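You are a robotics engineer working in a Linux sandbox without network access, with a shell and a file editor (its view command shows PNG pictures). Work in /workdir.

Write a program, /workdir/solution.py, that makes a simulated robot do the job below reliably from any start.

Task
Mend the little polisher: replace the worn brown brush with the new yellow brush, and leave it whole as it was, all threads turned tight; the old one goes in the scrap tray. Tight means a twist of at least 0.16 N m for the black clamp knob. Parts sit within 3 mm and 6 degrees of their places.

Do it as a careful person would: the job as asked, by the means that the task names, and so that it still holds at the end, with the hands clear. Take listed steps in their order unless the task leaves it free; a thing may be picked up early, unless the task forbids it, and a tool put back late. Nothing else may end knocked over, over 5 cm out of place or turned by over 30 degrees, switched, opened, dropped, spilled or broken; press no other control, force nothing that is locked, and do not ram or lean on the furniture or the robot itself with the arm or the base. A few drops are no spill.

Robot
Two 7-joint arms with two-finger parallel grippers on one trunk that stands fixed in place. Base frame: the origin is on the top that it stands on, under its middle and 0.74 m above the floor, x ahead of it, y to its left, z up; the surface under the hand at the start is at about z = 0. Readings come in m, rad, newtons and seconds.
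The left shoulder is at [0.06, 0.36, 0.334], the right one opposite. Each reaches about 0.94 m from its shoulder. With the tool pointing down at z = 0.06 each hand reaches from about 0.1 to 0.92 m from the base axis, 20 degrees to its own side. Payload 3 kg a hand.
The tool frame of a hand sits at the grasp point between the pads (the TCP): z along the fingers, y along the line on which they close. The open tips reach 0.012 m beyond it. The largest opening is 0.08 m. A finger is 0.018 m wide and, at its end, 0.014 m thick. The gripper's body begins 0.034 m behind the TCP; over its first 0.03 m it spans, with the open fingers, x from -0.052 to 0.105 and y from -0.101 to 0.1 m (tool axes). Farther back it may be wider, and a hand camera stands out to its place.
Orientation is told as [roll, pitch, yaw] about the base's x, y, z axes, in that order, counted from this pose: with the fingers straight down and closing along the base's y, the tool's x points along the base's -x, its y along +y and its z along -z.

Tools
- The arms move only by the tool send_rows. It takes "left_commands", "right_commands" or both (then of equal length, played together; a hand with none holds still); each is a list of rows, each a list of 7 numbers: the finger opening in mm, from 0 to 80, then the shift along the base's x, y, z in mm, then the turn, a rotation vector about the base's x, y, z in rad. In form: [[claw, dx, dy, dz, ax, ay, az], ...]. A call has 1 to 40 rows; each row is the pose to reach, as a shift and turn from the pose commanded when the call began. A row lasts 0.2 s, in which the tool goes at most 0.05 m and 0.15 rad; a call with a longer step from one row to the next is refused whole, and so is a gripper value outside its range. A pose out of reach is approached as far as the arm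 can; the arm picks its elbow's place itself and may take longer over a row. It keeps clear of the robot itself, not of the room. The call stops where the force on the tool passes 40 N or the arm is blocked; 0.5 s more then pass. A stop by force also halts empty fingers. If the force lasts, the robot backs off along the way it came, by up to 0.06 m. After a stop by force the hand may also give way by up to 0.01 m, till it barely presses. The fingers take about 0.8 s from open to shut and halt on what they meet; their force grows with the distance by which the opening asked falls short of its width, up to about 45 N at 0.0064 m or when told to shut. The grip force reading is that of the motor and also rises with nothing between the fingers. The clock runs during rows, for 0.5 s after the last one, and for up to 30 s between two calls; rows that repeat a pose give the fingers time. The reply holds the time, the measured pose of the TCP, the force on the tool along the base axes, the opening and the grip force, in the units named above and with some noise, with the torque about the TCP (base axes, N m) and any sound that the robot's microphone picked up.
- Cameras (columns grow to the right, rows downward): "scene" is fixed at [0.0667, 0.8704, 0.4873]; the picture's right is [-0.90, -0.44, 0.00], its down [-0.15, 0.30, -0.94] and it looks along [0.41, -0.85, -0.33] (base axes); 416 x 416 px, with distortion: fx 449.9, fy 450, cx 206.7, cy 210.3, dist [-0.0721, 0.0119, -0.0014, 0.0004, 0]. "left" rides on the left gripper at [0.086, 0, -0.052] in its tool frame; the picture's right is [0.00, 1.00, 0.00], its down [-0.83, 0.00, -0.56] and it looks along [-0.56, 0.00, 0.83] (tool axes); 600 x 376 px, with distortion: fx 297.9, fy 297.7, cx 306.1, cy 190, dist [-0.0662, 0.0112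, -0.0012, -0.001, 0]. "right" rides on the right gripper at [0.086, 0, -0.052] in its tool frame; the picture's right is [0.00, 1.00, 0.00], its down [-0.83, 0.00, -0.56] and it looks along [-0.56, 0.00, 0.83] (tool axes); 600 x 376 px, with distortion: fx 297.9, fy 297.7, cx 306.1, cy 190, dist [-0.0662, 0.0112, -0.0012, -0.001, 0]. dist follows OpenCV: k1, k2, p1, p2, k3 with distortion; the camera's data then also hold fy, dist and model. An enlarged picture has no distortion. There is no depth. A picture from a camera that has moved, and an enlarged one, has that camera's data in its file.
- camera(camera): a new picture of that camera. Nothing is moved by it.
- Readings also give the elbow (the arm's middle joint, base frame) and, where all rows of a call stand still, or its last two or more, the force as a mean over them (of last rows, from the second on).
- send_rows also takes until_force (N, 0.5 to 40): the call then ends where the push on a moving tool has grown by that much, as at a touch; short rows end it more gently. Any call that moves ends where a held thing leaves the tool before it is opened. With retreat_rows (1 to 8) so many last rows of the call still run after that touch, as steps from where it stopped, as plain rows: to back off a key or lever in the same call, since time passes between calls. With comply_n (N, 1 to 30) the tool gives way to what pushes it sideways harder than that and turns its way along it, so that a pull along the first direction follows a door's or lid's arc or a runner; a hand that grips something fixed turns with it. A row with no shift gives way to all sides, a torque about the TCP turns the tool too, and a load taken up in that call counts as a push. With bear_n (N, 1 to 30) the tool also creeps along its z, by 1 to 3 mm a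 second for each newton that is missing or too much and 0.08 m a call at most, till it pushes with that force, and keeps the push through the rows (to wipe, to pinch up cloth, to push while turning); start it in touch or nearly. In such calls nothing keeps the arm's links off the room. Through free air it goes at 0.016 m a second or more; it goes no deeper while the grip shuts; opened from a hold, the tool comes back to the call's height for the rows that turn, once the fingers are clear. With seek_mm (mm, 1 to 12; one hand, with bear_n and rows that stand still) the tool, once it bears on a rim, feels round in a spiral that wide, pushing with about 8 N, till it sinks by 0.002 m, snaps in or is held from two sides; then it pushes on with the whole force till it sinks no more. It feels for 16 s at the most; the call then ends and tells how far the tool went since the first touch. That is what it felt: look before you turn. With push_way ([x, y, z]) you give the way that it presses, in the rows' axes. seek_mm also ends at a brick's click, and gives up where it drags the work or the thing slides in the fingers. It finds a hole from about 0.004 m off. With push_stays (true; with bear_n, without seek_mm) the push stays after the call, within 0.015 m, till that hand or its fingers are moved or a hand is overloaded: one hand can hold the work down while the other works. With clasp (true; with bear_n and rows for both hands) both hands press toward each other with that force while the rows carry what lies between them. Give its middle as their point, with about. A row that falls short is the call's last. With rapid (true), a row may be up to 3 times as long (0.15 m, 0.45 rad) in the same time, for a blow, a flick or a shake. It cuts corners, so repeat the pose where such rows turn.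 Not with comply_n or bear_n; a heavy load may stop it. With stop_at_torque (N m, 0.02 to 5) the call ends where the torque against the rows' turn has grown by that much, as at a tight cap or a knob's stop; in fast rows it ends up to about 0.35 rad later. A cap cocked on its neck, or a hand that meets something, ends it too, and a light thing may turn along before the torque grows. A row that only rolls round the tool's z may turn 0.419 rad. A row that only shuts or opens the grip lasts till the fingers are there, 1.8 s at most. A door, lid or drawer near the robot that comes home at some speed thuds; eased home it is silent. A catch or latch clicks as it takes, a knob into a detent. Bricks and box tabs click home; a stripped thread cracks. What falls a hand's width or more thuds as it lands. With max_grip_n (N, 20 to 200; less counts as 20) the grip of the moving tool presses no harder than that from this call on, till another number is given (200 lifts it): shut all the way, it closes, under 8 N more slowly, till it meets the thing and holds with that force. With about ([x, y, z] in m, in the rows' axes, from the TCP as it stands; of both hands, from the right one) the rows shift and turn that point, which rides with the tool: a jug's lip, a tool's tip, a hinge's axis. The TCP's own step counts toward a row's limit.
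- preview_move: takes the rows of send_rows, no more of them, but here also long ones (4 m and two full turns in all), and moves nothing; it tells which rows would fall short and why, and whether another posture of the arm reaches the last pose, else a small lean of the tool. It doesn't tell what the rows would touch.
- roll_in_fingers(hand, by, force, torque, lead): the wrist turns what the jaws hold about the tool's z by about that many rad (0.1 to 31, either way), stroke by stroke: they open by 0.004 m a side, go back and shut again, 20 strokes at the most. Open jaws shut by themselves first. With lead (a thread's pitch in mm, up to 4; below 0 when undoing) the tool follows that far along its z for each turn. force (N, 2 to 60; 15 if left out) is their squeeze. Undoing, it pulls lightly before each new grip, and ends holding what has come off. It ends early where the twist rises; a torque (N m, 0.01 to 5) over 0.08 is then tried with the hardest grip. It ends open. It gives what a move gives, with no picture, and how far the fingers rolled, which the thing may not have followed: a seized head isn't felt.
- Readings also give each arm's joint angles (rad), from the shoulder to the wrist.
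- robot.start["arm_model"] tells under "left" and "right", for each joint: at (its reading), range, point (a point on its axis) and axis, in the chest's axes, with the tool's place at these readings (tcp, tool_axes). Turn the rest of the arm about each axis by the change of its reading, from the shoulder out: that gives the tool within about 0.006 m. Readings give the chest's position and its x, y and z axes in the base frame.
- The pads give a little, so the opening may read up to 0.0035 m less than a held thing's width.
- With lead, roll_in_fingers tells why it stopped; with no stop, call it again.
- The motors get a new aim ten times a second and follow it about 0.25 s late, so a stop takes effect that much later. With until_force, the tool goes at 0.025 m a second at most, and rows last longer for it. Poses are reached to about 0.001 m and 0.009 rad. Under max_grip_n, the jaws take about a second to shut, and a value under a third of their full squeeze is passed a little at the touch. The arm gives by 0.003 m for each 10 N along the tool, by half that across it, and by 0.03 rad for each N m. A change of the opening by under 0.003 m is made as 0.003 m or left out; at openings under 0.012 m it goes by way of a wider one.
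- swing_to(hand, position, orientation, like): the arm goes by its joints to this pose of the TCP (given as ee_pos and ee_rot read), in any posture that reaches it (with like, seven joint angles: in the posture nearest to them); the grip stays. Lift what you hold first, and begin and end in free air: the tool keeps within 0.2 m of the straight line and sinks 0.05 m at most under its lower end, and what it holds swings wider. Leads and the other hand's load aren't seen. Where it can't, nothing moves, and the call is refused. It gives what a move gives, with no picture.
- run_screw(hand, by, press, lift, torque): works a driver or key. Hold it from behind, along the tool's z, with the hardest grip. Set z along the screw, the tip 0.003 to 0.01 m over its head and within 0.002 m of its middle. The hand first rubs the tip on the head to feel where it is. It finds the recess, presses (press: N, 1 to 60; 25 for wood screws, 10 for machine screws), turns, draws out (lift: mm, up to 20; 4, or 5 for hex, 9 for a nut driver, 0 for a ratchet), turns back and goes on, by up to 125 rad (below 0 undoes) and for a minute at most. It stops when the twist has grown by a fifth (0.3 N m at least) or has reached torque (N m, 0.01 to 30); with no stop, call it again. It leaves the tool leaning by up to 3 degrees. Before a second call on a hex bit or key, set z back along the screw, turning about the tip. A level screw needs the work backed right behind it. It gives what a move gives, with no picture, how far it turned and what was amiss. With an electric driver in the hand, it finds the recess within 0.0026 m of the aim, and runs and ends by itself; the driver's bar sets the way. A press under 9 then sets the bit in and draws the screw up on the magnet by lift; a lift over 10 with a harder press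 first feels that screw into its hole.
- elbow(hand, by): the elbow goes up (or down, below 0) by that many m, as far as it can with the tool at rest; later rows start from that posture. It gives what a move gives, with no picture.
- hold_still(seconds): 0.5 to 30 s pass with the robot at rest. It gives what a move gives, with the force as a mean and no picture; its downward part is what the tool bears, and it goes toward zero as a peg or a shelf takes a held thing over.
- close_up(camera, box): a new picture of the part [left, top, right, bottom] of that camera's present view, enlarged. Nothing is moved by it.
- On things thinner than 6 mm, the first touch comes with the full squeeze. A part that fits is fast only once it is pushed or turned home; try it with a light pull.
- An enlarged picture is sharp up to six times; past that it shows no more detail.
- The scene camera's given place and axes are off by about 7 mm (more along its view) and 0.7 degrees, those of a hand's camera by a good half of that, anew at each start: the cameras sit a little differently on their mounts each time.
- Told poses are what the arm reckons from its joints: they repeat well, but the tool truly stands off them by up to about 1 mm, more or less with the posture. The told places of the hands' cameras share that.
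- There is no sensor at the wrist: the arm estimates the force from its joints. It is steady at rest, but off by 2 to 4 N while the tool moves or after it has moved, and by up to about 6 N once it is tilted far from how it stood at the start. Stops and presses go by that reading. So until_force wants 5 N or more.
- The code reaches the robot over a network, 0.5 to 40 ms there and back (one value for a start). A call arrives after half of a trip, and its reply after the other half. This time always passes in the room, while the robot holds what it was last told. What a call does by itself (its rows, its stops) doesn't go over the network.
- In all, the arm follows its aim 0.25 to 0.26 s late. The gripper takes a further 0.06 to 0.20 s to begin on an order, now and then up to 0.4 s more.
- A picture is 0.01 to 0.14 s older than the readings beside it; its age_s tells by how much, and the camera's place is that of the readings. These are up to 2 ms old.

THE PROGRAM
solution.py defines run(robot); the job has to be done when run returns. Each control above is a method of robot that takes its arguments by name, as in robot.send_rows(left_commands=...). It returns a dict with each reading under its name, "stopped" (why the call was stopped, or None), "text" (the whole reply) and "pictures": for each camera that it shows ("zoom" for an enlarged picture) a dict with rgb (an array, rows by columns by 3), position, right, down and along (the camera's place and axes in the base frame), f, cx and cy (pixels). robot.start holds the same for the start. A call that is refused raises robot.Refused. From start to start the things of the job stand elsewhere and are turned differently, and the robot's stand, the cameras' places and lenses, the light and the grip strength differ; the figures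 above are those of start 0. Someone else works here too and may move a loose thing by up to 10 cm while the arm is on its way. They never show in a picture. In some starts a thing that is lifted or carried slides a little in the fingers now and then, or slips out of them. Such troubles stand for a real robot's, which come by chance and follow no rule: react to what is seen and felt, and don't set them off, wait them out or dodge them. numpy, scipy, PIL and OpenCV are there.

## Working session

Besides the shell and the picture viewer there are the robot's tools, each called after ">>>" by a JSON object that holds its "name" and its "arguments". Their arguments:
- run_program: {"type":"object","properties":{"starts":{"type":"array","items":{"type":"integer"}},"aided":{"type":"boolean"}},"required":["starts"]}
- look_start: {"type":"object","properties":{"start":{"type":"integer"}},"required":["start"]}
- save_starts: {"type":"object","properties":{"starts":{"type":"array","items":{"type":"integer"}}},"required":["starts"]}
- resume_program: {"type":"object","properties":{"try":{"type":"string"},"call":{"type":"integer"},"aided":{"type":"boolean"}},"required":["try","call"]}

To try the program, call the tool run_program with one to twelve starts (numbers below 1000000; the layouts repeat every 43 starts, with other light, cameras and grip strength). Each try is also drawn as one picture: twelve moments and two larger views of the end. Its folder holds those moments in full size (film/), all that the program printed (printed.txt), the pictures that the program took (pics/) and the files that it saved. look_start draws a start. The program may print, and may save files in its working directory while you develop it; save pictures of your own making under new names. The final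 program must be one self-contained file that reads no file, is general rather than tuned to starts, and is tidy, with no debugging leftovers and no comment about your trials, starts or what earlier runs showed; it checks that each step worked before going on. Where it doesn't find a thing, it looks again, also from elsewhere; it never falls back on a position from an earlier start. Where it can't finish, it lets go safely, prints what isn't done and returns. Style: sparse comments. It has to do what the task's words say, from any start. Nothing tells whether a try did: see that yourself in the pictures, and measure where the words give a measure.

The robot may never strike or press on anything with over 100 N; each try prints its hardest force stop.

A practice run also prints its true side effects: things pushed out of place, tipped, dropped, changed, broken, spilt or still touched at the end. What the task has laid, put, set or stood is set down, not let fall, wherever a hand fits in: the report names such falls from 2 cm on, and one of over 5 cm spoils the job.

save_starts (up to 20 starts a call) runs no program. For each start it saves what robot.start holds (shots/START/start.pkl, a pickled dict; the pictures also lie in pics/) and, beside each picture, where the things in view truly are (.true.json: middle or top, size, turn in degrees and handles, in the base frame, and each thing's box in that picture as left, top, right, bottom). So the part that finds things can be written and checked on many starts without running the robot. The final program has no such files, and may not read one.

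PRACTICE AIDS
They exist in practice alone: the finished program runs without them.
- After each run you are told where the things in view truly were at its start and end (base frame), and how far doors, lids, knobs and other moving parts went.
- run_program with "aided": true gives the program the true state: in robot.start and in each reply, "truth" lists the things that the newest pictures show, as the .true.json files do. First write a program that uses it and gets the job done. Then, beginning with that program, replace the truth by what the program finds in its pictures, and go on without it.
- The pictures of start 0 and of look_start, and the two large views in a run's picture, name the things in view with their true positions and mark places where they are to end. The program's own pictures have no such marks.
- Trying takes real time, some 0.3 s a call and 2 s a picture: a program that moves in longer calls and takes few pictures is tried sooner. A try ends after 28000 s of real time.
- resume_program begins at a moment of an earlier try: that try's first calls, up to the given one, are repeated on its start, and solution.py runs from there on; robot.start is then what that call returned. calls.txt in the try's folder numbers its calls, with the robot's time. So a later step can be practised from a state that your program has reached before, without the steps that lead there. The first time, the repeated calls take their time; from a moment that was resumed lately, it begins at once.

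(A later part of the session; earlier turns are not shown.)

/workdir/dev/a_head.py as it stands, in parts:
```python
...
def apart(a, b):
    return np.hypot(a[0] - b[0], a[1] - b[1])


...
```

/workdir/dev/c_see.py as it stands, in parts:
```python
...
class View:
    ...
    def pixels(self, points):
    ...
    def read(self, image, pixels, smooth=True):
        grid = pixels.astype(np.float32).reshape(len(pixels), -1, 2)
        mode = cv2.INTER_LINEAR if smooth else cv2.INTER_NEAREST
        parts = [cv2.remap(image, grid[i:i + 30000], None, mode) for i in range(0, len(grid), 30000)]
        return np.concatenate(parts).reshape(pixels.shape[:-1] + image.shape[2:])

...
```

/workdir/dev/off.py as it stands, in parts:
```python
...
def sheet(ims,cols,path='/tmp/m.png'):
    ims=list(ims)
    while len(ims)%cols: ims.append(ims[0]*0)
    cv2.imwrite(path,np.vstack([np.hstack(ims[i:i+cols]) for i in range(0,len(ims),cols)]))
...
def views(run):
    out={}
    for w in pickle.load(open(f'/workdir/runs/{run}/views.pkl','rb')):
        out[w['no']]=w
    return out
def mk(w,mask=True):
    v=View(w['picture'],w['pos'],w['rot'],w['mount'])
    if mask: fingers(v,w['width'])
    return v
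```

```bash
cd /workdir && cat dev/d_arm.py
```

```text
class Arm:
    """One arm with its gripper and camera; aim and aim_rot are the pose last commanded."""

    def __init__(self, robot, name, state):
        self.robot, self.name, self.state = robot, name, state
        self.chain = Chain(state['arm_model'][name], np.array(state['chest position']))
        self.side = np.sign(self.chain.shoulder[1])
        self.rest_yaw = 1.3 * self.side
        self.rest_point = at(self.chain.shoulder, 0.42) + 0.24 * heading(self.rest_yaw)
        self.opening = min(80.0, 1000 * self.width)
        self.held = None
        self.resting = False
        self.calibrated = False
        self.blocked = []
        self.aim, self.aim_rot = self.pos, self.rot
        camera = robot.start['pictures'][name]
        axes = np.array([camera['right'], camera['down'], camera['along']]).T
        self.mount = np.r_[(camera['position'] - self.pos) @ self.rot, Rot.from_matrix(self.rot.T @ axes).as_rotvec()]

    def reading(self, key):
        return np.array(self.state[f'{self.name}_{key}'], float)

    @property
    def pos(self):
        return self.reading('ee_pos')

    @property
    def rot(self):
        return Rot.from_euler('xyz', self.reading('ee_rot')).as_matrix() @ TOOL_DOWN

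    @property
    def width(self):
        return float(self.reading('width'))

    @property
    def yaw(self):
        return np.arctan2(-self.aim_rot[0, 1], self.aim_rot[1, 1])

    def call(self, tool, **options):
        reply = getattr(self.robot, tool)(**options)
        self.state.update(reply)
        return reply

    def bearing(self, point):
        return np.arctan2(point[1] - self.chain.shoulder[1], point[0] - self.chain.shoulder[0])

    def check_hold(self, stopped):
        if self.held and ('left the tool' in (stopped or '') or self.width < self.held.width - 0.006):
            raise Slip

    def follow(self, points, rots, settle=0, **options):
        """Go through these poses; returns why the move was stopped, if it was."""
        self.resting = False
        for first in range(0, len(points), 22):
            p, R = points[first:first + 22], rots[first:first + 22]
            rows = np.c_[np.full(len(p), self.opening), 1000 * (p - self.aim),
                         Rot.from_matrix(R @ self.aim_rot.T).as_rotvec()].tolist()
            rows += rows[-1:] * settle * (first + 22 >= len(points))
            stopped = self.call('send_rows', **{f'{self.name}_commands': rows}, **options)['stopped']
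            self.aim, self.aim_rot = p[-1], R[-1]
            if stopped and 'as much as was asked' in stopped:
                self.aim = at(self.aim, self.pos[2])
            elif stopped or np.linalg.norm(self.pos - self.aim) > 0.006 or turn_between(self.aim_rot, self.rot) > 0.04:
                self.aim, self.aim_rot = self.pos, self.rot
                stopped = stopped or 'fell short'
            self.check_hold(stopped)
            if stopped:
                return stopped
        return None

    def glide(self, point, rot=None, step=0.03, swivel=0.12, **options):
        turn = np.zeros(3) if rot is None else Rot.from_matrix(rot @ self.aim_rot.T).as_rotvec()
        count = int(max(np.linalg.norm(point - self.aim) / step, np.linalg.norm(turn) / swivel)) + 1
        shares = np.linspace(0, 1, count + 1)[1:, None]
        return self.follow(self.aim + shares * (point - self.aim),
                           Rot.from_rotvec(shares * turn).as_matrix() @ self.aim_rot, **options)

    def feel(self, z, force, step=0.006):
        """Go straight up or down to this height; returns whether something stopped the hand before."""
        return bool(self.glide(at(self.aim, z), step=step, until_force=force))

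    def fingers(self, opening):
        if abs(opening - self.opening) > 1:
            self.opening = opening
            self.follow(self.aim[None], self.aim_rot[None], settle=1)

    def grasp(self, part):
        # Short of shut, so that emptied fingers don't close on the spindle.
        self.fingers(1000 * part.width - 9)
        if abs(self.width - part.width) > 0.004:
            return False
        self.held = part
        return True

    def release(self, opening=55):
        self.held = None
        self.fingers(opening)

    def swing(self, point, rot):
        """Go by the joints, in free air, to the posture with the elbow up."""
        posture = self.chain.inverse(point[None], rot[None])[0][0]
        try:
            stopped = self.call('swing_to', hand=self.name, position=point.tolist(), like=posture.tolist(),
                                orientation=Rot.from_matrix(rot @ TOOL_DOWN).as_euler('xyz').tolist())['stopped']
        except self.robot.Refused:
            return 'refused'
        self.resting = False
        self.aim, self.aim_rot = (self.pos, self.rot) if stopped else (point, rot)
        self.check_hold(stopped)
        return stopped

    def spin(self, centre, angle):
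        """Turn the knob anticlockwise by about this angle, in long strokes that follow its thread."""
        way, middle, height, turned = np.sign(angle), self.yaw, self.aim[2], 0.0
        for _ in range(30):
            self.release(50)
            self.glide(at(centre, height + PITCH * turned / (2 * np.pi)))
            self.glide(self.aim, stance(middle - 1.4 * way), swivel=0.4, settle=1)
            if not self.grasp(KNOB):
                self.release()
                raise Again
            begin = wrap(self.yaw - middle)
            stroke = way * min(1.4 - way * begin, abs(angle - turned))
            stopped = self.glide(self.aim + PITCH * stroke / (2 * np.pi) * UP, stance(middle + begin + stroke),
                                 swivel=0.4, settle=1, **({} if way > 0 else {'stop_at_torque': 0.3}))
            turned += wrap(self.yaw - middle) - begin
            if abs(angle - turned) < 0.5 or stopped not in (None, 'fell short'):
                break
        self.release(50)
        self.glide(self.aim, stance(middle - 0.6 * way), swivel=0.4, settle=1)

    def roll(self, by, **options):
        reply = self.call('roll_in_fingers', hand=self.name, by=by, force=25, lead=np.sign(by) * 1000 * PITCH, **options)
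        self.aim, self.aim_rot, self.opening = self.pos, self.rot, 1000 * self.width
        return reply['stopped'] or '', abs(reply['fingers rolled'])

    def seek(self):
        """Feel round for the way down."""
        self.call('send_rows', **{f'{self.name}_commands': [[self.opening, 0, 0, 0, 0, 0, 0]] * 2},
                  bear_n=6, seek_mm=4, push_way=[0, 0, -1])
        self.aim, self.aim_rot = self.pos, self.rot

    def route(self, point, yaw, lean, height):
        """Poses that lead up, round the arm's own base at this height or above, and down."""
        lean_now = np.arctan2(-self.aim_rot[:, 2] @ heading(self.yaw), -self.aim_rot[2, 2])
        start, end = (np.array([apart(p, self.chain.shoulder), self.bearing(p), wrap(y - self.bearing(p)), tip, p[2]])
                      for p, y, tip in ((self.aim, self.yaw, lean_now), (point, yaw, lean)))
        keys = [start, np.r_[start[:4], max(start[4], height)], np.r_[end[:4], max(end[4], height)], end]
        legs = [end[None]]
        for a, b in zip(keys[-2::-1], keys[:0:-1]):
            out, round_, turn, tip, rise = b - a
            rows = max(np.linalg.norm([out, max(a[0], b[0]) * round_, rise]) / 0.028, np.hypot(round_ + turn, tip) / 0.08)
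            shares = np.linspace(0, np.pi, int(np.ceil(rows - 1e-6)), endpoint=False)
            legs.insert(0, a + (1 - np.cos(shares))[:, None] / 2 * (b - a))
        out, bearing, turn, tip, z = np.concatenate(legs).T
        points = at(self.chain.shoulder, 0) + out[:, None] * heading(bearing) + z[:, None] * UP
        return points, stance(bearing + turn, tip)

    def merit(self, points, rots, solids):
        """For each pose: 1 or more if it is well clear of the joints' limits and the solids, below 0 if not."""
        postures, slack = self.chain.inverse(points, rots)
        centres, radii = self.chain.balls(postures)
        return np.minimum(slack / 0.4, (distance(solids, centres) - radii).min(1) / 0.03)

    def look(self, mask=True):
        view = View(self.call('camera', camera=self.name)['pictures'][self.name], self.pos, self.rot, self.mount)
        for side in (-1, 1) if mask else ():
            pad = self.width / 2
            view.hide(lattice([-0.011, 0.011], side * (pad + np.array([0, 0.016])), [-0.008, 0.012]))
            view.hide(np.r_[lattice([-0.011, 0.011], side * (pad + np.array([0.006, 0.018])), [-0.006]),
                            lattice([-0.013, 0.013], side * (pad + np.array([0.012, 0.04])), [-0.035])])
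        return view

    def look_past(self):
        """A view of the room, without what the hand holds."""
        view = self.look()
        if self.held:
            radius, grip = self.held.radius + 0.003, self.held.grip
            view.hide(np.r_[circle(radius, 0.02 - grip, 24), circle(radius, -grip, 24)] @ stance(0, self.held.lean))
        return view

    def in_fingers(self):
        """How far the held part lies off the TCP toward the wrist; None if it has slid or tipped in the fingers."""
        view = self.look()
        axes = view.rot @ stance(0, self.held.lean).T
        level, share = fit(view, self.held, view.pos, (0.005, 0.001, 0, 0, 0, 0), axes, held=True)
        loose, better = fit(view, self.held, view.pos, (0.006, 0.001, 0.007, 0, 0.3, 0), axes, held=True)
        moved = better > share + 0.1 and (abs(loose[2]) > 0.003 or abs(loose[4]) > 0.06)
        return None if moved or share < 0.4 or abs(level[0]) > 0.0025 else level[0]
```

```bash
cd /workdir && cat dev/e_job.py
```

```text
class Job:
    def __init__(self, robot):
        state = dict(robot.start)
        self.arms = [Arm(robot, name, state) for name in ('left', 'right')]
        self.stack = [WORN, *OVER_THE_BRUSH]
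        self.spots = {}
        self.floors = {}
        self.room = None
        self.tight = False

    # What is where

    def seat(self, part):
        """Height of a part's foot on the spindle."""
        under = self.stack[:self.stack.index(part)] if part in self.stack else self.stack
        return COLLAR_TOP + sum(p.height for p in under) + 0.001 * (part is KNOB)

    def home(self, part):
        if part in self.stack:
            return BASE
        return TRAY if self.floors.get(part) == TRAY_FLOOR else None

    def solids(self, arm, but=None):
        """What an arm has to keep clear of while the other one rests."""
        solids = list(FIXTURES)
        for each in self.arms:
            x, y, _ = each.chain.shoulder
            solids += [post((x, y), 0.07, 0.14), post((x, y), 0.058, 0.4), Solid(x - 0.07, y, 0, 0.08, 0.1, 0, 0.04)]
            if each is not arm:
                solids += [Solid(x, y, each.rest_yaw, 0, 0.07, 0.06, 0.75),
                           Solid(*each.rest_point[:2], each.rest_yaw, 0.16, 0, 0.1, 0.75, 0.39)]
        for thing, (x, y, yaw) in self.spots.items():
            if thing is but:
                continue
            if thing is BASE:
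                solids += [Solid(x, y, yaw, 0.087, 0.067, 0, BASE_TOP), post((x, y), 0.047, SPINDLE_TOP + 0.005)]
            elif thing is TRAY:
                solids.append(Solid(x, y, yaw, 0.075, 0.065, 0, 0.022))
            elif thing is LEAFLET:
                ridge = at((x, y), 0) + 0.17 * heading(yaw)
                solids.append(Solid(*ridge[:2], yaw, 0.17, 0.21, 0.008, 0.29, taper=0.577))
            else:
                solids.append(post((x, y), thing.radius, self.floors[thing] + thing.height))
        return solids

    def find(self, thing, views, middle, reach):
        """Note where the views show a thing near the middle; returns whether they do."""
        if not isinstance(thing, Part):
            spot = search(views, thing, middle, reach)
        else:
            taken = [post(s, p.radius + 0.01, 1) for p, s in self.spots.items() if isinstance(p, Part) and p is not thing]
            spot = search(views, thing, middle, reach, self.floors.get(thing, 0.0), taken)
            if spot is not None:
                in_tray = distance([Solid(*self.spots[TRAY], 0.072, 0.062, 0, 1)], at(spot, 0)) < -0.6 * thing.radius
                self.floors[thing] = TRAY_FLOOR if in_tray else 0.0
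        if spot is not None:
            self.spots[thing] = spot
        return spot is not None

    def notice(self, view):
        """Follow things that no longer show where they were."""
        for thing, spot in list(self.spots.items()):
            seen, right = np.ravel(votes([view], thing, spot[None], self.floors.get(thing, 0.0)))
            if seen > 0.9 and right < (thing.least - 0.2) * seen:
                self.find(thing, [view], spot, (0.12, 0.12))

    def survey(self):
        views = []
        for arm in self.arms:
            arm.release(80)
            arm.glide(at(arm.aim, max(arm.aim[2], 0.40)))
            self.rest(arm)
        for arm in self.arms:
            for _ in range(3):
                mount, share = mount_by_pads(arm.look(mask=False), arm.mount)
                if share > 0.6:
                    arm.mount = mount
                    break
                arm.swing(arm.aim + 0.03 * UP, stance(0.4 * arm.side, 0.5))
            else:
                raise Trouble(f"the {arm.name} camera doesn't show the fingers")
            views.append(arm.look())
        missing = [BASE, TRAY, LEAFLET, YELLOW]
        for point in ((0.42, 0.18, 0.45), (0.48, 0.38, 0.45), (0.32, 0.12, 0.5)):
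            for arm in self.arms:
                arm.swing(np.array(point) * [1, arm.side, 1], stance(0, 0.6))
                views.append(arm.look())
                self.rest(arm)
            missing = [thing for thing in missing if not self.find(thing, views, (0.32, 0), (0.32, 0.68))]
            if not missing:
                break
        if set(missing) - {LEAFLET}:
            raise Trouble("can't find the " + ', '.join(thing.name for thing in missing))
        cells = lattice(np.arange(0, 0.7, 0.005), np.arange(-0.8, 0.8, 0.005), [0.0]).reshape(140, -1, 3)
        free = np.any([view.read(view.colours, view.pixels(cells), smooth=False) >> TABLE & 1 for view in views], 0)
        self.room = cells[::5, ::5].reshape(-1, 3), 0.005 * ndimage.distance_transform_edt(np.pad(free, 1))[1:-1:5, 1:-1:5].ravel()

    def hunt(self, arm, thing, middle):
        """Look for a thing from higher up and from all sides."""
        self.activate(arm)
        lookouts = [at(middle, 0.38) + reach * heading(yaw) for reach, yaw in
                    ((0.1, 0), (0.2, 1.2), (0.2, -1.2), (0.12, 2.6), (0.12, -2.6))]
        for point in lookouts + [np.array([0.42, y * arm.side, 0.45]) for y in (0.18, 0.4, -0.05)]:
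            merit, yaw = self.approach(arm, point, [point[2]], 0.6)
            if merit > 0:
                self.travel(arm, point, yaw, 0.6)
                if self.find(thing, [arm.look_past()], point, (0.35, 0.35)):
                    return True
        return False

    # Getting there

    def approach(self, arm, xy, heights, lean, but=None, step=0.15):
        """The best yaw to work at a place from, with its merit."""
        turns = span(2.4, step)
        yaws = arm.bearing(xy) + np.repeat(turns, len(heights))
        points = np.tile([at(xy, z) for z in heights], (len(turns), 1))
        merits = arm.merit(points, stance(yaws, lean), self.solids(arm, but)).reshape(len(turns), -1).min(1)
        for point, yaw in arm.blocked:
            merits[(np.abs(wrap(arm.bearing(xy) + turns - yaw)) < 0.4) & (apart(point, xy) < 0.025)] = -1
        best = (np.tanh(merits) - 0.04 * np.abs(turns)).argmax()
        return merits[best], arm.bearing(xy) + turns[best]

    def site(self, arm, part, thing):
        """Merit and yaw for handling a part on the spindle, in the tray or where it lies."""
        foot = self.seat(part) if thing is BASE else TRAY_FLOOR if thing is TRAY else self.floors[part]
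        heights = np.linspace(foot + part.grip, TRAVEL, 4)
        return self.approach(arm, self.spots[thing], heights, part.lean, but=thing)

    def parking(self, arm, part):
        """A free place on the table for the held part, and the yaw to work there from."""
        cells, room = self.room
        room = np.minimum(room, distance(self.solids(arm), cells)) - part.radius
        cost = np.linalg.norm(cells[:, :2] - arm.aim[:2], axis=1) - 3 * np.minimum(room, 0.06)
        order = [i for i in np.argsort(cost) if room[i] > 0.025]
        places, tried = [], []
        for i in order:
            if len(places) >= 20 or len(tried) >= 120:
                break
            if all(apart(cells[i], other) > 0.03 for other in tried):
                tried.append(cells[i])
                merit, yaw = self.approach(arm, cells[i], (part.grip, 0.12, TRAVEL), part.lean, step=0.3)
                if merit > 0.1:
                    places.append((cost[i] + 0.04 * abs(yaw - arm.bearing(cells[i])) - 0.3 * min(merit, 0.7), i, yaw))
        if not places:
            raise Trouble(f'there is no free place for the {part.name}')
        _, i, yaw = min(places)
        return cells[i], yaw

    def travel(self, arm, point, yaw, lean):
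        routes = []
        for height in (TRAVEL, 0.32, 0.42):
            points, rots = arm.route(point, yaw, lean, height)
            high = points[:, 2] >= TRAVEL - 1e-6
            routes.append((arm.merit(points[high], rots[high], self.solids(arm)).min(), points, rots))
            if routes[-1][0] > 0.2:
                break
        _, points, rots = max(routes, key=lambda route: route[0])
        if arm.follow(points, rots, settle=1):
            arm.glide(at(arm.aim, max(arm.aim[2], 0.34)))
            if arm.swing(at(point, max(point[2], 0.34)), stance(yaw, lean)) or arm.glide(point, settle=1):
                arm.blocked.append((point, yaw))
                raise Again

    def rest(self, arm):
        if arm.resting:
            return
        point, yaw = arm.rest_point, arm.rest_yaw
        arm.glide(at(arm.aim, max(arm.aim[2], 0.34)))
        if arm.swing(point, stance(yaw, LEAN)) and arm.follow(*arm.route(point, yaw, LEAN, 0.42)):
            raise Trouble(f"the {arm.name} arm can't get out of the way")
        arm.resting = True

    def activate(self, arm):
        self.rest(next(a for a in self.arms if a is not arm))

    def choose(self, part, goal):
        """The arm that best takes a part from where it is to the goal."""
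        places = [BASE if part in self.stack else part] + [goal] * (goal is not None)

        def score(arm):
            merit = min(self.site(arm, part, place)[0] for place in places)
            reach = min(apart(self.spots[places[0]], arm.chain.shoulder), 0.45) * (goal is None)
            return min(merit, 0.7) + 0.1 * (not arm.resting) + 2 * reach if merit > 0 and arm.calibrated else merit - 9

        arm = max(self.arms, key=score)
        if score(arm) < 0:
            raise Trouble(f'neither arm can handle the {part.name} where it is')
        self.activate(arm)
        return arm

    # Measuring

    def calibrate(self, arm):
        """Find how the camera sits, from the buffing wheel as seen on the way down to it."""
        self.activate(arm)
        arm.release(80)
        for _ in range(4):
            heights = (0.34, 0.275, 0.215)
            merit, yaw = self.approach(arm, self.spots[BASE], heights, LEAN, but=BASE)
            if merit <= 0:
                return
            spot = self.spots[BASE]
            try:
                self.travel(arm, at(spot, heights[0]), yaw, LEAN)
                if not self.find(BASE, [arm.look()], spot, (0.13, 0.13)):
                    self.hunt(arm, BASE, spot)
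                    continue
            except Again:
                continue
            if apart(spot, self.spots[BASE]) > 0.02:
                continue
            views = []
            for z in heights:
                arm.glide(at(self.spots[BASE], z), settle=2)
                views.append(arm.look(mask=False))
            mount, middle, share = mount_by_part(views, arm.mount, WHEEL, at(self.spots[BASE], self.seat(CREAM)))
            if share > 0.45:
                arm.mount, arm.calibrated = mount, True
                self.spots[BASE][:2] = middle
                return

    def measure_spindle(self, view):
        """Note where the view shows the spindle; returns whether it does."""
        part = COLLAR if not self.stack else WHEEL if KNOB in self.stack else self.stack[-1]
        z = part.grip + (COLLAR_TOP if not self.stack else self.seat(CREAM if part is WHEEL else part))
        spot = self.spots[BASE]
        params, share = fit(view, part, at(spot, z), (0.003, 0.003, 0, 0, 0, 0))
        seen = search([view], BASE, spot, (0.13, 0.13))
        if seen is not None and (share < 0.38 or share < 0.6 and apart(seen, spot) > 0.01):
            spot = seen
            params, share = fit(view, part, at(spot, z), (0.008, 0.008, 0, 0, 0, 0))
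        if share > 0.38:
            self.spots[BASE] = spot + at(params, 0)
        return share > 0.38

    def lookout(self, arm, target, radius, yaw, lean):
        """Go where a ring on the target shows beside the held part."""
        view = arm.look_past()
        axes = stance(yaw) @ TOOL_DOWN
        shifts = lattice((0, 0.06, 0.11, 0.16, 0.22), (0, -0.08, 0.08, -0.15, 0.15, -0.22, 0.22), (0, 0.06))
        points = at(target, TRAVEL) + shifts[np.argsort(np.linalg.norm(shifts * [1, 1.5, 2], axis=1))] @ axes.T
        merits = arm.merit(points, stance(np.full(len(points), yaw), lean), self.solids(arm))
        scores = []
        for point, merit in zip(points, merits):
            view.place(point, stance(yaw, lean), arm.mount)
            scores.append(view.shows(view.pixels(target + circle(radius, 0, 16))).mean() * (merit > 0.1))
        self.travel(arm, points[np.argmax(scores)], yaw, lean)
        return arm.look_past()

    def reach_spindle(self, arm, part):
        """Come near the spindle and measure it; returns the yaw to work there from."""
        for _ in range(4):
            spot = self.spots[BASE]
            merit, yaw = self.site(arm, part, BASE)
            if merit <= 0:
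                break
            if arm.held:
                view = self.lookout(arm, at(spot, self.seat(part)), 0.028, yaw, part.lean)
            else:
                self.travel(arm, at(spot, TRAVEL), self.site(arm, FLANGE, BASE)[1] if part is KNOB else yaw, LEAN)
                view = arm.look()
            if not self.measure_spindle(view):
                self.hunt(arm, BASE, spot)
            elif apart(spot, self.spots[BASE]) < 0.012:
                self.notice(view)
                return yaw
        raise Again

    def measure_part(self, view, part, reach):
        centre = at(self.spots[part], self.floors[part] + part.grip)
        params, share = fit(view, part, centre, (reach, reach, 0, 0, 0, 0.53 * (part is KNOB)))
        if share > 0.42:
            self.spots[part] = at(centre + params[:3], 0.0)
        return share > 0.42

    # Handling

    def lift(self, arm, clear):
        """Draw the held part straight up till the TCP is at the clear height."""
        for _ in range(4):
            if not arm.feel(clear, 14, step=0.01):
                return
            arm.glide(arm.aim + at(np.clip(arm.reading('wrist_force') * 1e-4, -5e-4, 5e-4), -0.001))
        arm.feel(self.seat(arm.held) + arm.held.grip - 0.002, 8)
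        arm.release()
        raise Again

    def take_off(self, arm, part):
        arm.release()
        yaw = self.reach_spindle(arm, part)
        grip = at(self.spots[BASE], self.seat(part) + part.grip)
        self.travel(arm, at(grip, TRAVEL), yaw, part.lean)
        if arm.feel(grip[2], 8, step=0.01) and arm.pos[2] > grip[2] + 0.002:
            raise Again
        if part is KNOB:
            arm.spin(grip, 36)
            if not any('come off' in arm.roll(-12)[0] for _ in range(8)):
                raise Trouble("the knob doesn't come off")
        if not arm.grasp(part):
            arm.release()
            raise Again
        self.lift(arm, SPINDLE_TOP + part.grip + 0.008)
        self.stack.remove(part)

    def pick_up(self, arm, part):
        arm.release()
        spot = self.spots[part]
        yaw = self.site(arm, part, part)[1]
        self.travel(arm, at(spot, TRAVEL), yaw, part.lean)
        view = arm.look()
        if not (self.find(part, [view], spot, (0.13, 0.13)) or self.hunt(arm, part, spot)):
            raise Trouble(f"can't find the {part.name}")
        self.notice(view)
        if apart(spot, self.spots[part]) > 0.015 or apart(spot, arm.aim) > 0.015:
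            raise Again
        z = self.floors[part] + part.grip
        arm.glide(at(self.spots[part], z + 0.06), settle=2)
        if not self.measure_part(arm.look(), part, 0.007):
            raise Again
        arm.glide(at(self.spots[part], z + 0.035))
        if arm.feel(z, 8) and arm.pos[2] > z + 0.002 or not arm.grasp(part):
            arm.release()
            raise Again
        del self.spots[part], self.floors[part]
        arm.glide(at(arm.aim, z + 0.03), step=0.008)

    def set_down(self, arm, xy, floor, yaw):
        part = arm.held
        z = floor + part.grip
        self.travel(arm, at(xy, z + 0.04), yaw, part.lean)
        if not arm.feel(z + 0.01, 6):
            arm.feel(z - 0.005, 5, step=0.002)
        if arm.pos[2] > z + 0.012:
            arm.glide(at(xy, TRAVEL))
            return False
        arm.release()
        self.spots[part], self.floors[part] = at(xy, 0.0), floor
        arm.glide(at(xy, z + 0.04), step=0.015)
        arm.glide(at(xy, TRAVEL), settle=1)
        view = arm.look()
        if not (self.find(part, [view], xy, (0.06, 0.06)) or self.hunt(arm, part, xy)):
            raise Trouble(f"can't find the {part.name} after setting it down")
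        self.notice(view)
        return True

    def park(self, arm):
        for _ in range(3):
            cell, yaw = self.parking(arm, arm.held)
            if self.set_down(arm, cell, 0.0, yaw):
                return
            cells, room = self.room
            room[:] = np.minimum(room, np.linalg.norm(cells - cell, axis=1) - 0.08)
        raise Trouble(f'there is no free place for the {arm.held.name}')

    def scrap(self, arm, part):
        for _ in range(4):
            spot = self.spots[TRAY]
            merit, yaw = self.site(arm, part, TRAY)
            if merit <= 0:
                break
            view = self.lookout(arm, at(spot, 0.01), 0.075, yaw, part.lean)
            if not self.find(TRAY, [view], spot, (0.13, 0.13)):
                self.hunt(arm, TRAY, spot)
            elif apart(spot, self.spots[TRAY]) < 0.02 and self.set_down(arm, self.spots[TRAY], TRAY_FLOOR, yaw):
                return
        raise Again

    def put_on(self, arm, part):
        yaw = self.reach_spindle(arm, part)
        clear = SPINDLE_TOP + part.grip + 0.008
        arm.glide(at(self.spots[BASE], clear), stance(yaw, part.lean), settle=1)
        offset = 0.0 if part is KNOB else arm.in_fingers()
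        if offset is None:
            raise Again
        arm.glide(at(self.spots[BASE], clear - 0.003) - offset * heading(yaw), step=0.004, settle=1)
        seat = part.grip + (KNOB_ON_TIP if part is KNOB else self.seat(part))
        for _ in range(4):
            if part is KNOB or not arm.feel(seat + 0.005, 8):
                arm.feel(seat - 0.004, 6, step=0.002)
            if arm.pos[2] < seat + 0.002:
                break
            if part is KNOB:
                arm.seek()
            else:
                arm.glide(arm.pos + at(arm.pos - arm.aim, 0) / 2)
        if not -0.003 < arm.pos[2] - seat < (0.002 if part is KNOB else 0.005):
            self.lift(arm, clear)
            raise Again
        arm.release()
        self.stack.append(part)
        if part is not KNOB:
            arm.feel(SPINDLE_TOP + 0.02, 12, step=0.02)

    def tighten(self, arm):
        arm.spin(self.spots[BASE], -30)
        for _ in range(10):
            stopped, rolled = arm.roll(15, torque=0.5)
            if 'twist' in stopped and rolled < 0.8:
                break
        else:
            raise Trouble("the knob doesn't come tight")
        top = self.seat(KNOB) + KNOB.height
        arm.release(60)
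        arm.glide(at(self.spots[BASE], top + 0.025))
        arm.fingers(0)
        arm.feel(top + 0.008, 5, step=0.002)
        self.tight = abs(arm.pos[2] - 0.012 - top) < 0.002
        arm.glide(at(arm.aim, TRAVEL))
        if not self.tight:
            raise Trouble("the knob isn't down on the flange")

    def recover(self, arm, part):
        """Find a part that has slipped out of the fingers."""
        lost = arm.pos
        arm.release()
        arm.feel(max(lost[2], 0.22), 12, step=0.02)
        threaded = apart(lost, self.spots[BASE]) < 0.005 and lost[2] - part.grip < SPINDLE_TOP
        if part in self.stack:
            self.stack.remove(part)
        if threaded or not self.hunt(arm, part, lost):
            if apart(lost, self.spots[BASE]) > 0.03:
                raise Trouble(f"the {part.name} has slipped and can't be found")
            self.stack.append(part)

    def bring(self, part, goal):
        """Bring a part to the goal: the spindle (BASE), the TRAY, or anywhere on the table (None)."""
        for _ in range(12):
            if self.home(part) is goal:
                return
            arm = self.choose(part, goal)
            try:
                try:
                    self.take_off(arm, part) if part in self.stack else self.pick_up(arm, part)
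                    if goal is BASE:
                        self.put_on(arm, part)
                    elif goal is TRAY:
                        self.scrap(arm, part)
                    else:
                        self.park(arm)
                except Again:
                    if arm.held:
                        self.park(arm)
            except Slip:
                self.recover(arm, part)
        raise Trouble(f"the {part.name} can't be brought to its place")

    def mend(self):
        self.survey()
        for arm in sorted(self.arms, key=lambda arm: apart(arm.chain.shoulder, self.spots[BASE])):
            self.calibrate(arm)
        for part in reversed(OVER_THE_BRUSH):
            self.bring(part, None)
        self.bring(WORN, TRAY)
        for part in (YELLOW, *OVER_THE_BRUSH):
            self.bring(part, BASE)
        self.tighten(next(arm for arm in self.arms if not arm.resting))

    def withdraw(self):
        for arm in self.arms:
            if arm.held:
                self.park(arm)
            self.rest(arm)


def run(robot):
    job = Job(robot)
    try:
        job.mend()
        print('The polisher is mended.')
    except Trouble as trouble:
        print('Not done:', trouble)
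    job.withdraw()
```

```bash
cd /workdir && cat dev/debug.py dev/off.py dev/restore.py dev/x2.py dev/ev.py dev/lg.sh dev/sub.py; ls runs; ls runs/019_start6
```

```text
# ---- dev wrapper ----
import time as _time, traceback as _tb, functools as _ft
_LOG = []
_TRUTH = {}
_STATE = {'depth': 0, 'job': None, 'n': 0, 'pic': 0}
_NAMES = {'polisher': 'little polisher', 'scrap tray': 'scrap tray', 'leaflet': 'polisher leaflet', 'worn brush': 'worn brown brush',
          'yellow brush': 'new yellow brush', 'black brush': 'black shine brush', 'buffing wheel': 'cream buffing wheel',
          'spacer': 'brass spacer', 'flange': 'steel flange', 'knob': 'black clamp knob'}


def _fmt(v):
    if isinstance(v, (Thing, Arm)):
        return v.name
    if isinstance(v, View):
        return f'view{getattr(v, "no", "")}'
    if isinstance(v, np.ndarray):
        return np.array2string(v, precision=4, suppress_small=True, separator=',', max_line_width=200) if v.size < 9 else f'arr{v.shape}'
    if isinstance(v, (float, np.floating)):
        return f'{v:.4f}'
    if isinstance(v, (tuple, list)):
        return '(' + ','.join(_fmt(x) for x in v[:8]) + ')'
    return str(v)


def _log(text):
    job = _STATE['job']
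    t = job.arms[0].state['time_s'] if job else 0
    with open('log.txt', 'a') as f:
        f.write(f'{t:6.1f} #{_STATE["n"]:<3d} ' + ' ' * _STATE['depth'] + text + '\n')


def _err(job, thing):
    tr = _TRUTH.get(_NAMES.get(thing.name))
    if tr is None or thing not in job.spots:
        return ''
    c = tr.get('centre', tr.get('top'))
    return f' spot={_fmt(job.spots[thing])} err_mm={np.round(1000 * (job.spots[thing][:2] - np.array(c[:2])), 1)}'


def _wrap(owner, name, quiet=False):
    fn = getattr(owner, name) if owner else globals()[name]

    @_ft.wraps(fn)
    def inner(*a, **k):
        shown = a[1:] if owner is Job else a
        head = f'{name}(' + ','.join(_fmt(x) for x in shown) + ')'
        if not quiet:
            _log(head)
        _STATE['depth'] += 1
        t0 = _time.process_time()
        try:
            out = fn(*a, **k)
        except BaseException as e:
            _STATE['depth'] -= 1
            _log(f'!! {name} raised {type(e).__name__} {e} line {_tb.extract_tb(e.__traceback__)[-1].lineno}')
            raise
        _STATE['depth'] -= 1
        extra = ''
        if name == 'find':
            extra = _err(a[0], a[1])
        if name in ('measure_spindle', 'calibrate'):
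            extra = _err(a[0], BASE)
        if name == 'measure_part':
            extra = _err(a[0], a[2])
        if quiet or out is not None or extra:
            _log(f'{head if quiet else name} -> {_fmt(out)}{extra}' + (f' cpu {_time.process_time() - t0:.1f}' if quiet else ''))
        return out
    if owner:
        setattr(owner, name, inner)
    else:
        globals()[name] = inner


for _n in ('survey hunt travel calibrate lookout reach_spindle lift take_off pick_up set_down park scrap put_on tighten recover bring withdraw').split():
    _wrap(Job, _n)
for _n in 'find parking choose measure_spindle measure_part'.split():
    _wrap(Job, _n, True)
for _n in 'in_fingers grasp roll spin seek'.split():
    _wrap(Arm, _n, True)
for _n in 'fit mount_by_pads mount_by_part'.split():
    _wrap(None, _n, True)

_follow = Arm.follow


def _follow2(self, points, rots, settle=0, **options):
    out = _follow(self, points, rots, settle, **options)
    if out == 'fell short':
        _log(f'  [fell short {self.name} at {_fmt(self.pos)} yaw {self.yaw:.2f} wanted {_fmt(points[-1])} rot {turn_between(self.rot, rots[-1]):.2f} q {_fmt(self.reading("joint angles"))}]')
    return out


Arm.follow = _follow2
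_call, _look, _init = Arm.call, Arm.look, Job.__init__
_VIEWS = []


def _call2(self, tool, **options):
    _STATE['n'] += 1
    reply = _call(self, tool, **options)
    for tr in reply.get('truth') or []:
        _TRUTH[tr['name']] = tr
    if reply.get('stopped'):
        _log(f'  [{tool} {self.name} pos={_fmt(self.pos)} F={_fmt(self.reading("wrist_force"))} w={self.width:.4f} stop={(reply.get("stopped") or "")[:70]}]')
    for key in reply:
        if 'sound' in key or 'heard' in key:
            _log(f'  [sound {reply[key]}]')
    return reply


def _look2(self, mask=True):
    view = _look(self, mask)
    _STATE['pic'] += 1
    if np.linalg.norm(self.pos - self.aim) > 0.001 or turn_between(self.rot, self.aim_rot) > 0.012:
        _log(f'  [off aim {_fmt(1000 * (self.pos - self.aim))} {turn_between(self.rot, self.aim_rot):.3f}]')
    view.no = _STATE['pic']
    _VIEWS.append(dict(no=view.no, n=_STATE['n'], arm=self.name, picture={k: v for k, v in view.picture.items()}, pos=view.pos, rot=view.rot,
                       mount=self.mount.copy(), width=self.width, held=self.held.name if self.held else None,
                       truth={k: dict(v) for k, v in _TRUTH.items()}))
    return view


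def _init2(self, robot):
    _init(self, robot)
    _STATE['job'] = self
    for tr in robot.start.get('truth') or []:
        _TRUTH[tr['name']] = tr


Arm.call, Arm.look, Job.__init__ = _call2, _look2, _init2
_run = run


def run(robot):
    import pickle
    try:
        _run(robot)
    except BaseException:
        _log(_tb.format_exc())
        print(_tb.format_exc()[-600:])
    finally:
        pickle.dump(_VIEWS, open('views.pkl', 'wb'))
        print('calls', _STATE['n'], 'pics', _STATE['pic'], 'time', _STATE['job'].arms[0].state['time_s'], 'cpu', round(_time.process_time()))
import pickle,sys,time,json,glob
for f in ('a_head','b_kin','c_see'): exec(open(f'/workdir/dev/{f}.py').read())
np.set_printoptions(precision=2,suppress=True,linewidth=200)
NOM=np.r_[0.086,0,-0.052,Rot.from_matrix(np.array([[0,1,0],[-0.827,0,-0.562],[-0.562,0,0.827]]).T).as_rotvec()]
def dm(m): return np.r_[(m[:3]-NOM[:3])@Rot.from_rotvec(NOM[3:]).as_matrix()*1000, np.degrees((Rot.from_rotvec(m[3:]).inv()*Rot.from_rotvec(NOM[3:])).as_rotvec())]
def fingers(view,w):
    for sd in (-1,1):
        view.hide(lattice([-0.011,0.011],sd*(w/2+np.array([0,0.016])),[-0.008,0.012]))
        view.hide(np.r_[lattice([-0.011,0.011],sd*(w/2+np.array([0.006,0.018])),[-0.006]),lattice([-0.013,0.013],sd*(w/2+np.array([0.012,0.04])),[-0.035])])
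def overlay(view,part,centre,axes=np.eye(3),held=False,half=70,zoom=3,text=''):
    _,P,T,op=rims(view,part,centre,axes,held); px=view.pixels(P); mk,n,sh=view.marks(P,T,1.0)
    c=view.pixels(centre).round().astype(int); 
    im=np.pad(view.picture['rgb'],((200,200),(200,200),(0,0)))[max(c[1]+200-half,0):,max(c[0]+200-half,0):][:2*half,:2*half]
    im=np.pad(im,((0,2*half-im.shape[0]),(0,2*half-im.shape[1]),(0,0)))
    im=cv2.resize((255*(im/255)**0.7).astype(np.uint8),None,fx=zoom,fy=zoom,interpolation=cv2.INTER_CUBIC)[:,:,::-1].copy()
    ok=sh&(np.abs(((px-mk)*n).sum(1))<0.6)
    for p,o,k in zip(px,op&view.shows(px),ok):
        if o: cv2.circle(im,tuple(((p-c+half+0.5)*zoom).astype(int)),1,(0,255,0) if k else (0,0,255),-1)
    for i,t in enumerate(text.split('\n')): cv2.putText(im,t,(2,14+15*i),0,0.45,(0,255,255),1)
    return im
def sheet(ims,cols,path='/tmp/m.png'):
    ims=list(ims)
    while len(ims)%cols: ims.append(ims[0]*0)
    cv2.imwrite(path,np.vstack([np.hstack(ims[i:i+cols]) for i in range(0,len(ims),cols)]))
PARTS={p.name:p for p in (WORN,YELLOW,BLACK,CREAM,SPACER,FLANGE,KNOB)}
def views(run):
    out={}
    for w in pickle.load(open(f'/workdir/runs/{run}/views.pkl','rb')):
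        out[w['no']]=w
    return out
def mk(w,mask=True):
    v=View(w['picture'],w['pos'],w['rot'],w['mount'])
    if mask: fingers(v,w['width'])
    return v


def restore(robot, start, run_name, stack, spots, resting):
    import pickle
    first = pickle.load(open(f'/workdir/shots/{start}/start.pkl', 'rb'))
    V = pickle.load(open(f'/workdir/runs/{run_name}/views.pkl', 'rb'))
    now = dict(robot.start)
    robot.start = dict(first)
    job = Job(robot)
    job.arms[0].state.update({k: v for k, v in now.items() if k != 'arm_model'})
    for arm in job.arms:
        arm.mount = [w for w in V if w['arm'] == arm.name][-1]['mount']
        arm.calibrated, arm.resting = True, arm.name in resting
        arm.aim, arm.aim_rot, arm.opening = arm.pos, arm.rot, 1000 * arm.width
    job.stack = stack
    for thing, spot in spots.items():
        job.spots[thing] = np.array(spot, float)
        if isinstance(thing, Part):
            job.floors[thing] = TRAY_FLOOR if thing is WORN else 0.0
    vs = [View(w['picture'], w['pos'], w['rot'], w['mount']) for w in V if w['no'] in (2, 4, 5, 6)]
    cells = lattice(np.arange(0, 0.7, 0.005), np.arange(-0.8, 0.8, 0.005), [0.0]).reshape(140, -1, 3)
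    free = np.any([v.read(v.colours, v.pixels(cells), smooth=False) >> TABLE & 1 for v in vs], 0)
    job.room = cells[::5, ::5].reshape(-1, 3), 0.005 * ndimage.distance_transform_edt(np.pad(free, 1))[1:-1:5, 1:-1:5].ravel()
    return job


def tell(name):
    t = _TRUTH[_NAMES[name]]
    print(name, t['centre'], 'tilt', t['tilt'], 'yaw', t['yaw'])
    return np.array(t['centre']), np.radians(t['yaw'])


def _run(robot):
    job = restore(robot, 6, '018_start6', [], {BASE: (0.224, -0.098, -1.55), TRAY: (0.26, 0.135, 1.57), LEAFLET: (0.424, -0.19, -0.17),
        YELLOW: (0.196, -0.321, 0), SPACER: (0.4, 0.2, 0), BLACK: (0.299, 0.324, 0), CREAM: (0.099, 0.098, 0), FLANGE: (0.4, 0.099, 0),
        KNOB: (0.374, 0, 0), WORN: (0.259, 0.138, 0)}, ('right',))
    A, B = job.arms

    def views(arm, xy, yaw):
        for z in (0.22, 0.09):
            job.travel(arm, at(xy, z), yaw, LEAN) if z > 0.2 else arm.glide(at(xy, z), settle=1)
            arm.look()

    def flip(part, A, B, grip_a, grip_b, width_a, width_b, place):
        xy = job.spots[part]
        yaw = job.approach(A, xy, (grip_a, TRAVEL), 0.0, but=part)[1]
        A.release(75)
        job.travel(A, at(xy, 0.05), yaw, 0.0)
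        A.feel(grip_a, 8)
        A.fingers(width_a - 9)
        print('A holds', A.width, A.pos)
        meet = np.array([0.36, 0, 0.36])
        print(A.follow(*A.route(meet, A.side * np.pi / 2, np.pi / 2, 0.36)), A.pos, A.reading('joint angles'))
        B.release(62)
        gap = part.height - 2 * 0.0 - (part.height - grip_a) - (part.height - grip_b)
        gap = grip_a + grip_b - part.height
        goal = meet + gap * B.side * np.array([0, 1, 0])
        rot = stance(B.side * np.pi / 2, np.pi / 2) @ Rot.from_euler('z', B.side * np.pi / 2).as_matrix()
        before = goal + 0.1 * B.side * np.array([0, 1, 0])
        print(B.follow(*B.route(before, B.side * np.pi / 2, np.pi / 2, 0.36)), B.pos, B.reading('joint angles'))
        print(B.glide(before, rot, swivel=0.3, settle=1), B.reading('joint angles'))
        B.look()
        print('in', B.glide(goal, step=0.01, until_force=8), B.pos - goal, B.reading('joint angles'))
        B.fingers(width_b - 9)
        print('B holds', B.width, B.reading('wrist_force'), A.reading('wrist_force'))
        B.look()
        A.release(75)
        print(A.glide(meet + 0.1 * A.side * np.array([0, 1, 0])), B.width)
        job.rest(A)
        B.glide(B.aim, stance(B.side * np.pi / 2, np.pi / 2), swivel=0.3)
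        yaw = job.approach(B, place, (grip_b, TRAVEL), 0.0, but=part)[1]
        job.travel(B, at(place, grip_b + 0.03), yaw, 0.0)
        B.feel(grip_b - 0.005, 5, step=0.003)
        print('down', B.pos)
        B.release(70)
        job.spots[part] = at(place, 0)
        views(B, place, job.approach(B, place, (0.09, TRAVEL), LEAN, but=part)[1])
        tell(part.name)

    # the spacer on its edge
    xy = job.spots[SPACER]
    job.travel(A, at(xy, 0.06), 0.0, -0.3)
    A.feel(0.0155, 8)
    A.fingers(20)
    print('spacer', A.width, A.pos)
    A.glide(at(xy, 0.06))
    A.glide(at(xy, 0.06), stance(0, 1.15))
    A.feel(0.02, 5, step=0.003)
    print('low', A.pos)
    A.release()
    A.glide(at(xy, 0.1))
    views(A, xy, 0.0)
    tell('spacer')
    flip(KNOB, A, B, 0.014, 0.014, 37.5, 37.5, (0.34, -0.3))
    job.rest(B)
    flip(FLANGE, A, B, 0.0165, 0.0145, 25, 52, (0.35, -0.42))
import sys,glob,re
for d in sorted(glob.glob(f'/workdir/runs/{sys.argv[1]}_start*')):
    print('==',d.split('/')[-1])
    try: L=open(d+'/log.txt').read().split('\n')
    except FileNotFoundError: continue
    last=None; n=0
    for l in L:
        if 'bring(' in l or 'tighten(' in l: last=l.strip()
        if re.search(r'raised|sound|-> False|hunt\(|recover\(|Traceback|in_fingers.*None|off aim|seek\(|right_up\(',l) or ('fell short' in l and 'pos' not in l and not re.search(r',0\.1[678]\d* *\] yaw',l)) or ('stop=' in l and 'the force on the tool ch' not in l and 'come off' not in l and 'twist' not in l):
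            if 'raised' in l and not re.search(r'!! (put_on|pick_up|take_off|park|scrap|bring|tighten|survey|calibrate|recover|withdraw|right_up) ',l): continue
            n+=1
            if n>int(sys.argv[2] if len(sys.argv)>2 else 14): continue
            if last: print(last[:60]); last=None
            print(re.sub(r' +',' ',l)[:150])
    print(n,'events')
#!/bin/bash
awk -v a=$2 -v b=$3 '$1>=a && $1<=b' /workdir/runs/$1/log.txt | grep -v "${4:-^$}" | sed 's/  */ /g; s/ cpu [0-9.]*$//' | cut -c1-${5:-170}
def sub(f,a,b):
    f='/workdir/dev/'+f if '/' not in f else f
    s=open(f).read(); assert s.count(a)==1,(f,a,s.count(a)); open(f,'w').write(s.replace(a,b))
def between(f,a,b,new):
    f='/workdir/dev/'+f
    s=open(f).read(); assert s.count(a)==1,(f,a,s.count(a)); i=s.index(a); j=s.index(b,i+1) if b else len(s); open(f,'w').write(s[:i]+new+s[j:])
002_start1
005_start0
006_start0
007_start0
008_start0
009_start0
010_start0
011_start0
012_start0
012_start10
012_start25
012_start3
012_start33
012_start37
012_start38
012_start4
012_start42
012_start6
013_start0
014_start0
015_start9
016_start0
016_start20
016_start3
016_start37
016_start42
016_start6
017_start37
018_start37
018_start42
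018_start6
019_start6
calls.txt
film
film.png
log.txt
pics
printed.txt
solution.py
views.pkl
```

```bash
cd /workdir && cat > /tmp/v.py <<'E'
exec(open('/workdir/dev/off.py').read())
V=views('019_start6'); ims=[]
def crop(w,name,half=55,zoom=3):
    v=mk(w); c=v.pixels(np.array(w['truth'][name]['centre'])).round().astype(int)
    im=np.pad(w['picture']['rgb'],((200,200),(200,200),(0,0)))[c[1]+200-half:c[1]+200+half,c[0]+200-half:c[0]+200+half]
    im=cv2.resize((255*(im/255)**0.7).astype(np.uint8),None,fx=zoom,fy=zoom,interpolation=cv2.INTER_CUBIC)[:,:,::-1].copy()
    cv2.putText(im,f"{w['no']} z{w['pos'][2]:.2f} t{w['truth'][name]['tilt']}",(2,14),0,0.45,(0,255,255),1); return im
for n,name in ((5,'black clamp knob'),(6,'black clamp knob'),(9,'steel flange'),(10,'steel flange')): ims.append(crop(V[n],name))
V=views('018_start37')
for name in ('black clamp knob','steel flange'):
    c=[w for w in V.values() if name in w['truth'] and w['truth'][name]['centre'][2]<0.02 and apart(w['pos'],w['truth'][name]['centre'])<0.02 and not w['held']]
    for w in c[-2:]: ims.append(crop(w,name))
V=views('015_start9')
for n in range(37,48):
    w=V[n]; v=mk(w); print(n,w['pos'],v.pixels(np.array(w['truth']['brass spacer']['centre'])))
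sheet(ims,4)
E
python3 /tmp/v.py
```

```text
37 [ 0.57 -0.2   0.38] [401.3  237.94]
38 [ 0.55 -0.01  0.38] [513.64 243.26]
39 [ 0.54 -0.34  0.24] [301.59 273.6 ]
40 [ 0.64 -0.34  0.38] [344.61 269.59]
41 [ 0.61 -0.15  0.38] [430.14 217.63]
42 [ 0.61 -0.53  0.38] [280.76 347.73]
43 [ 0.43 -0.28  0.38] [254.44 275.18]
44 [ 0.43 -0.4   0.38] [357.03 279.03]
45 [ 0.42 -0.18  0.45] [292.96 105.38]
46 [ 0.42 -0.4   0.45] [246.1  261.61]
47 [0.42 0.05 0.45] [519.55 171.71]
```

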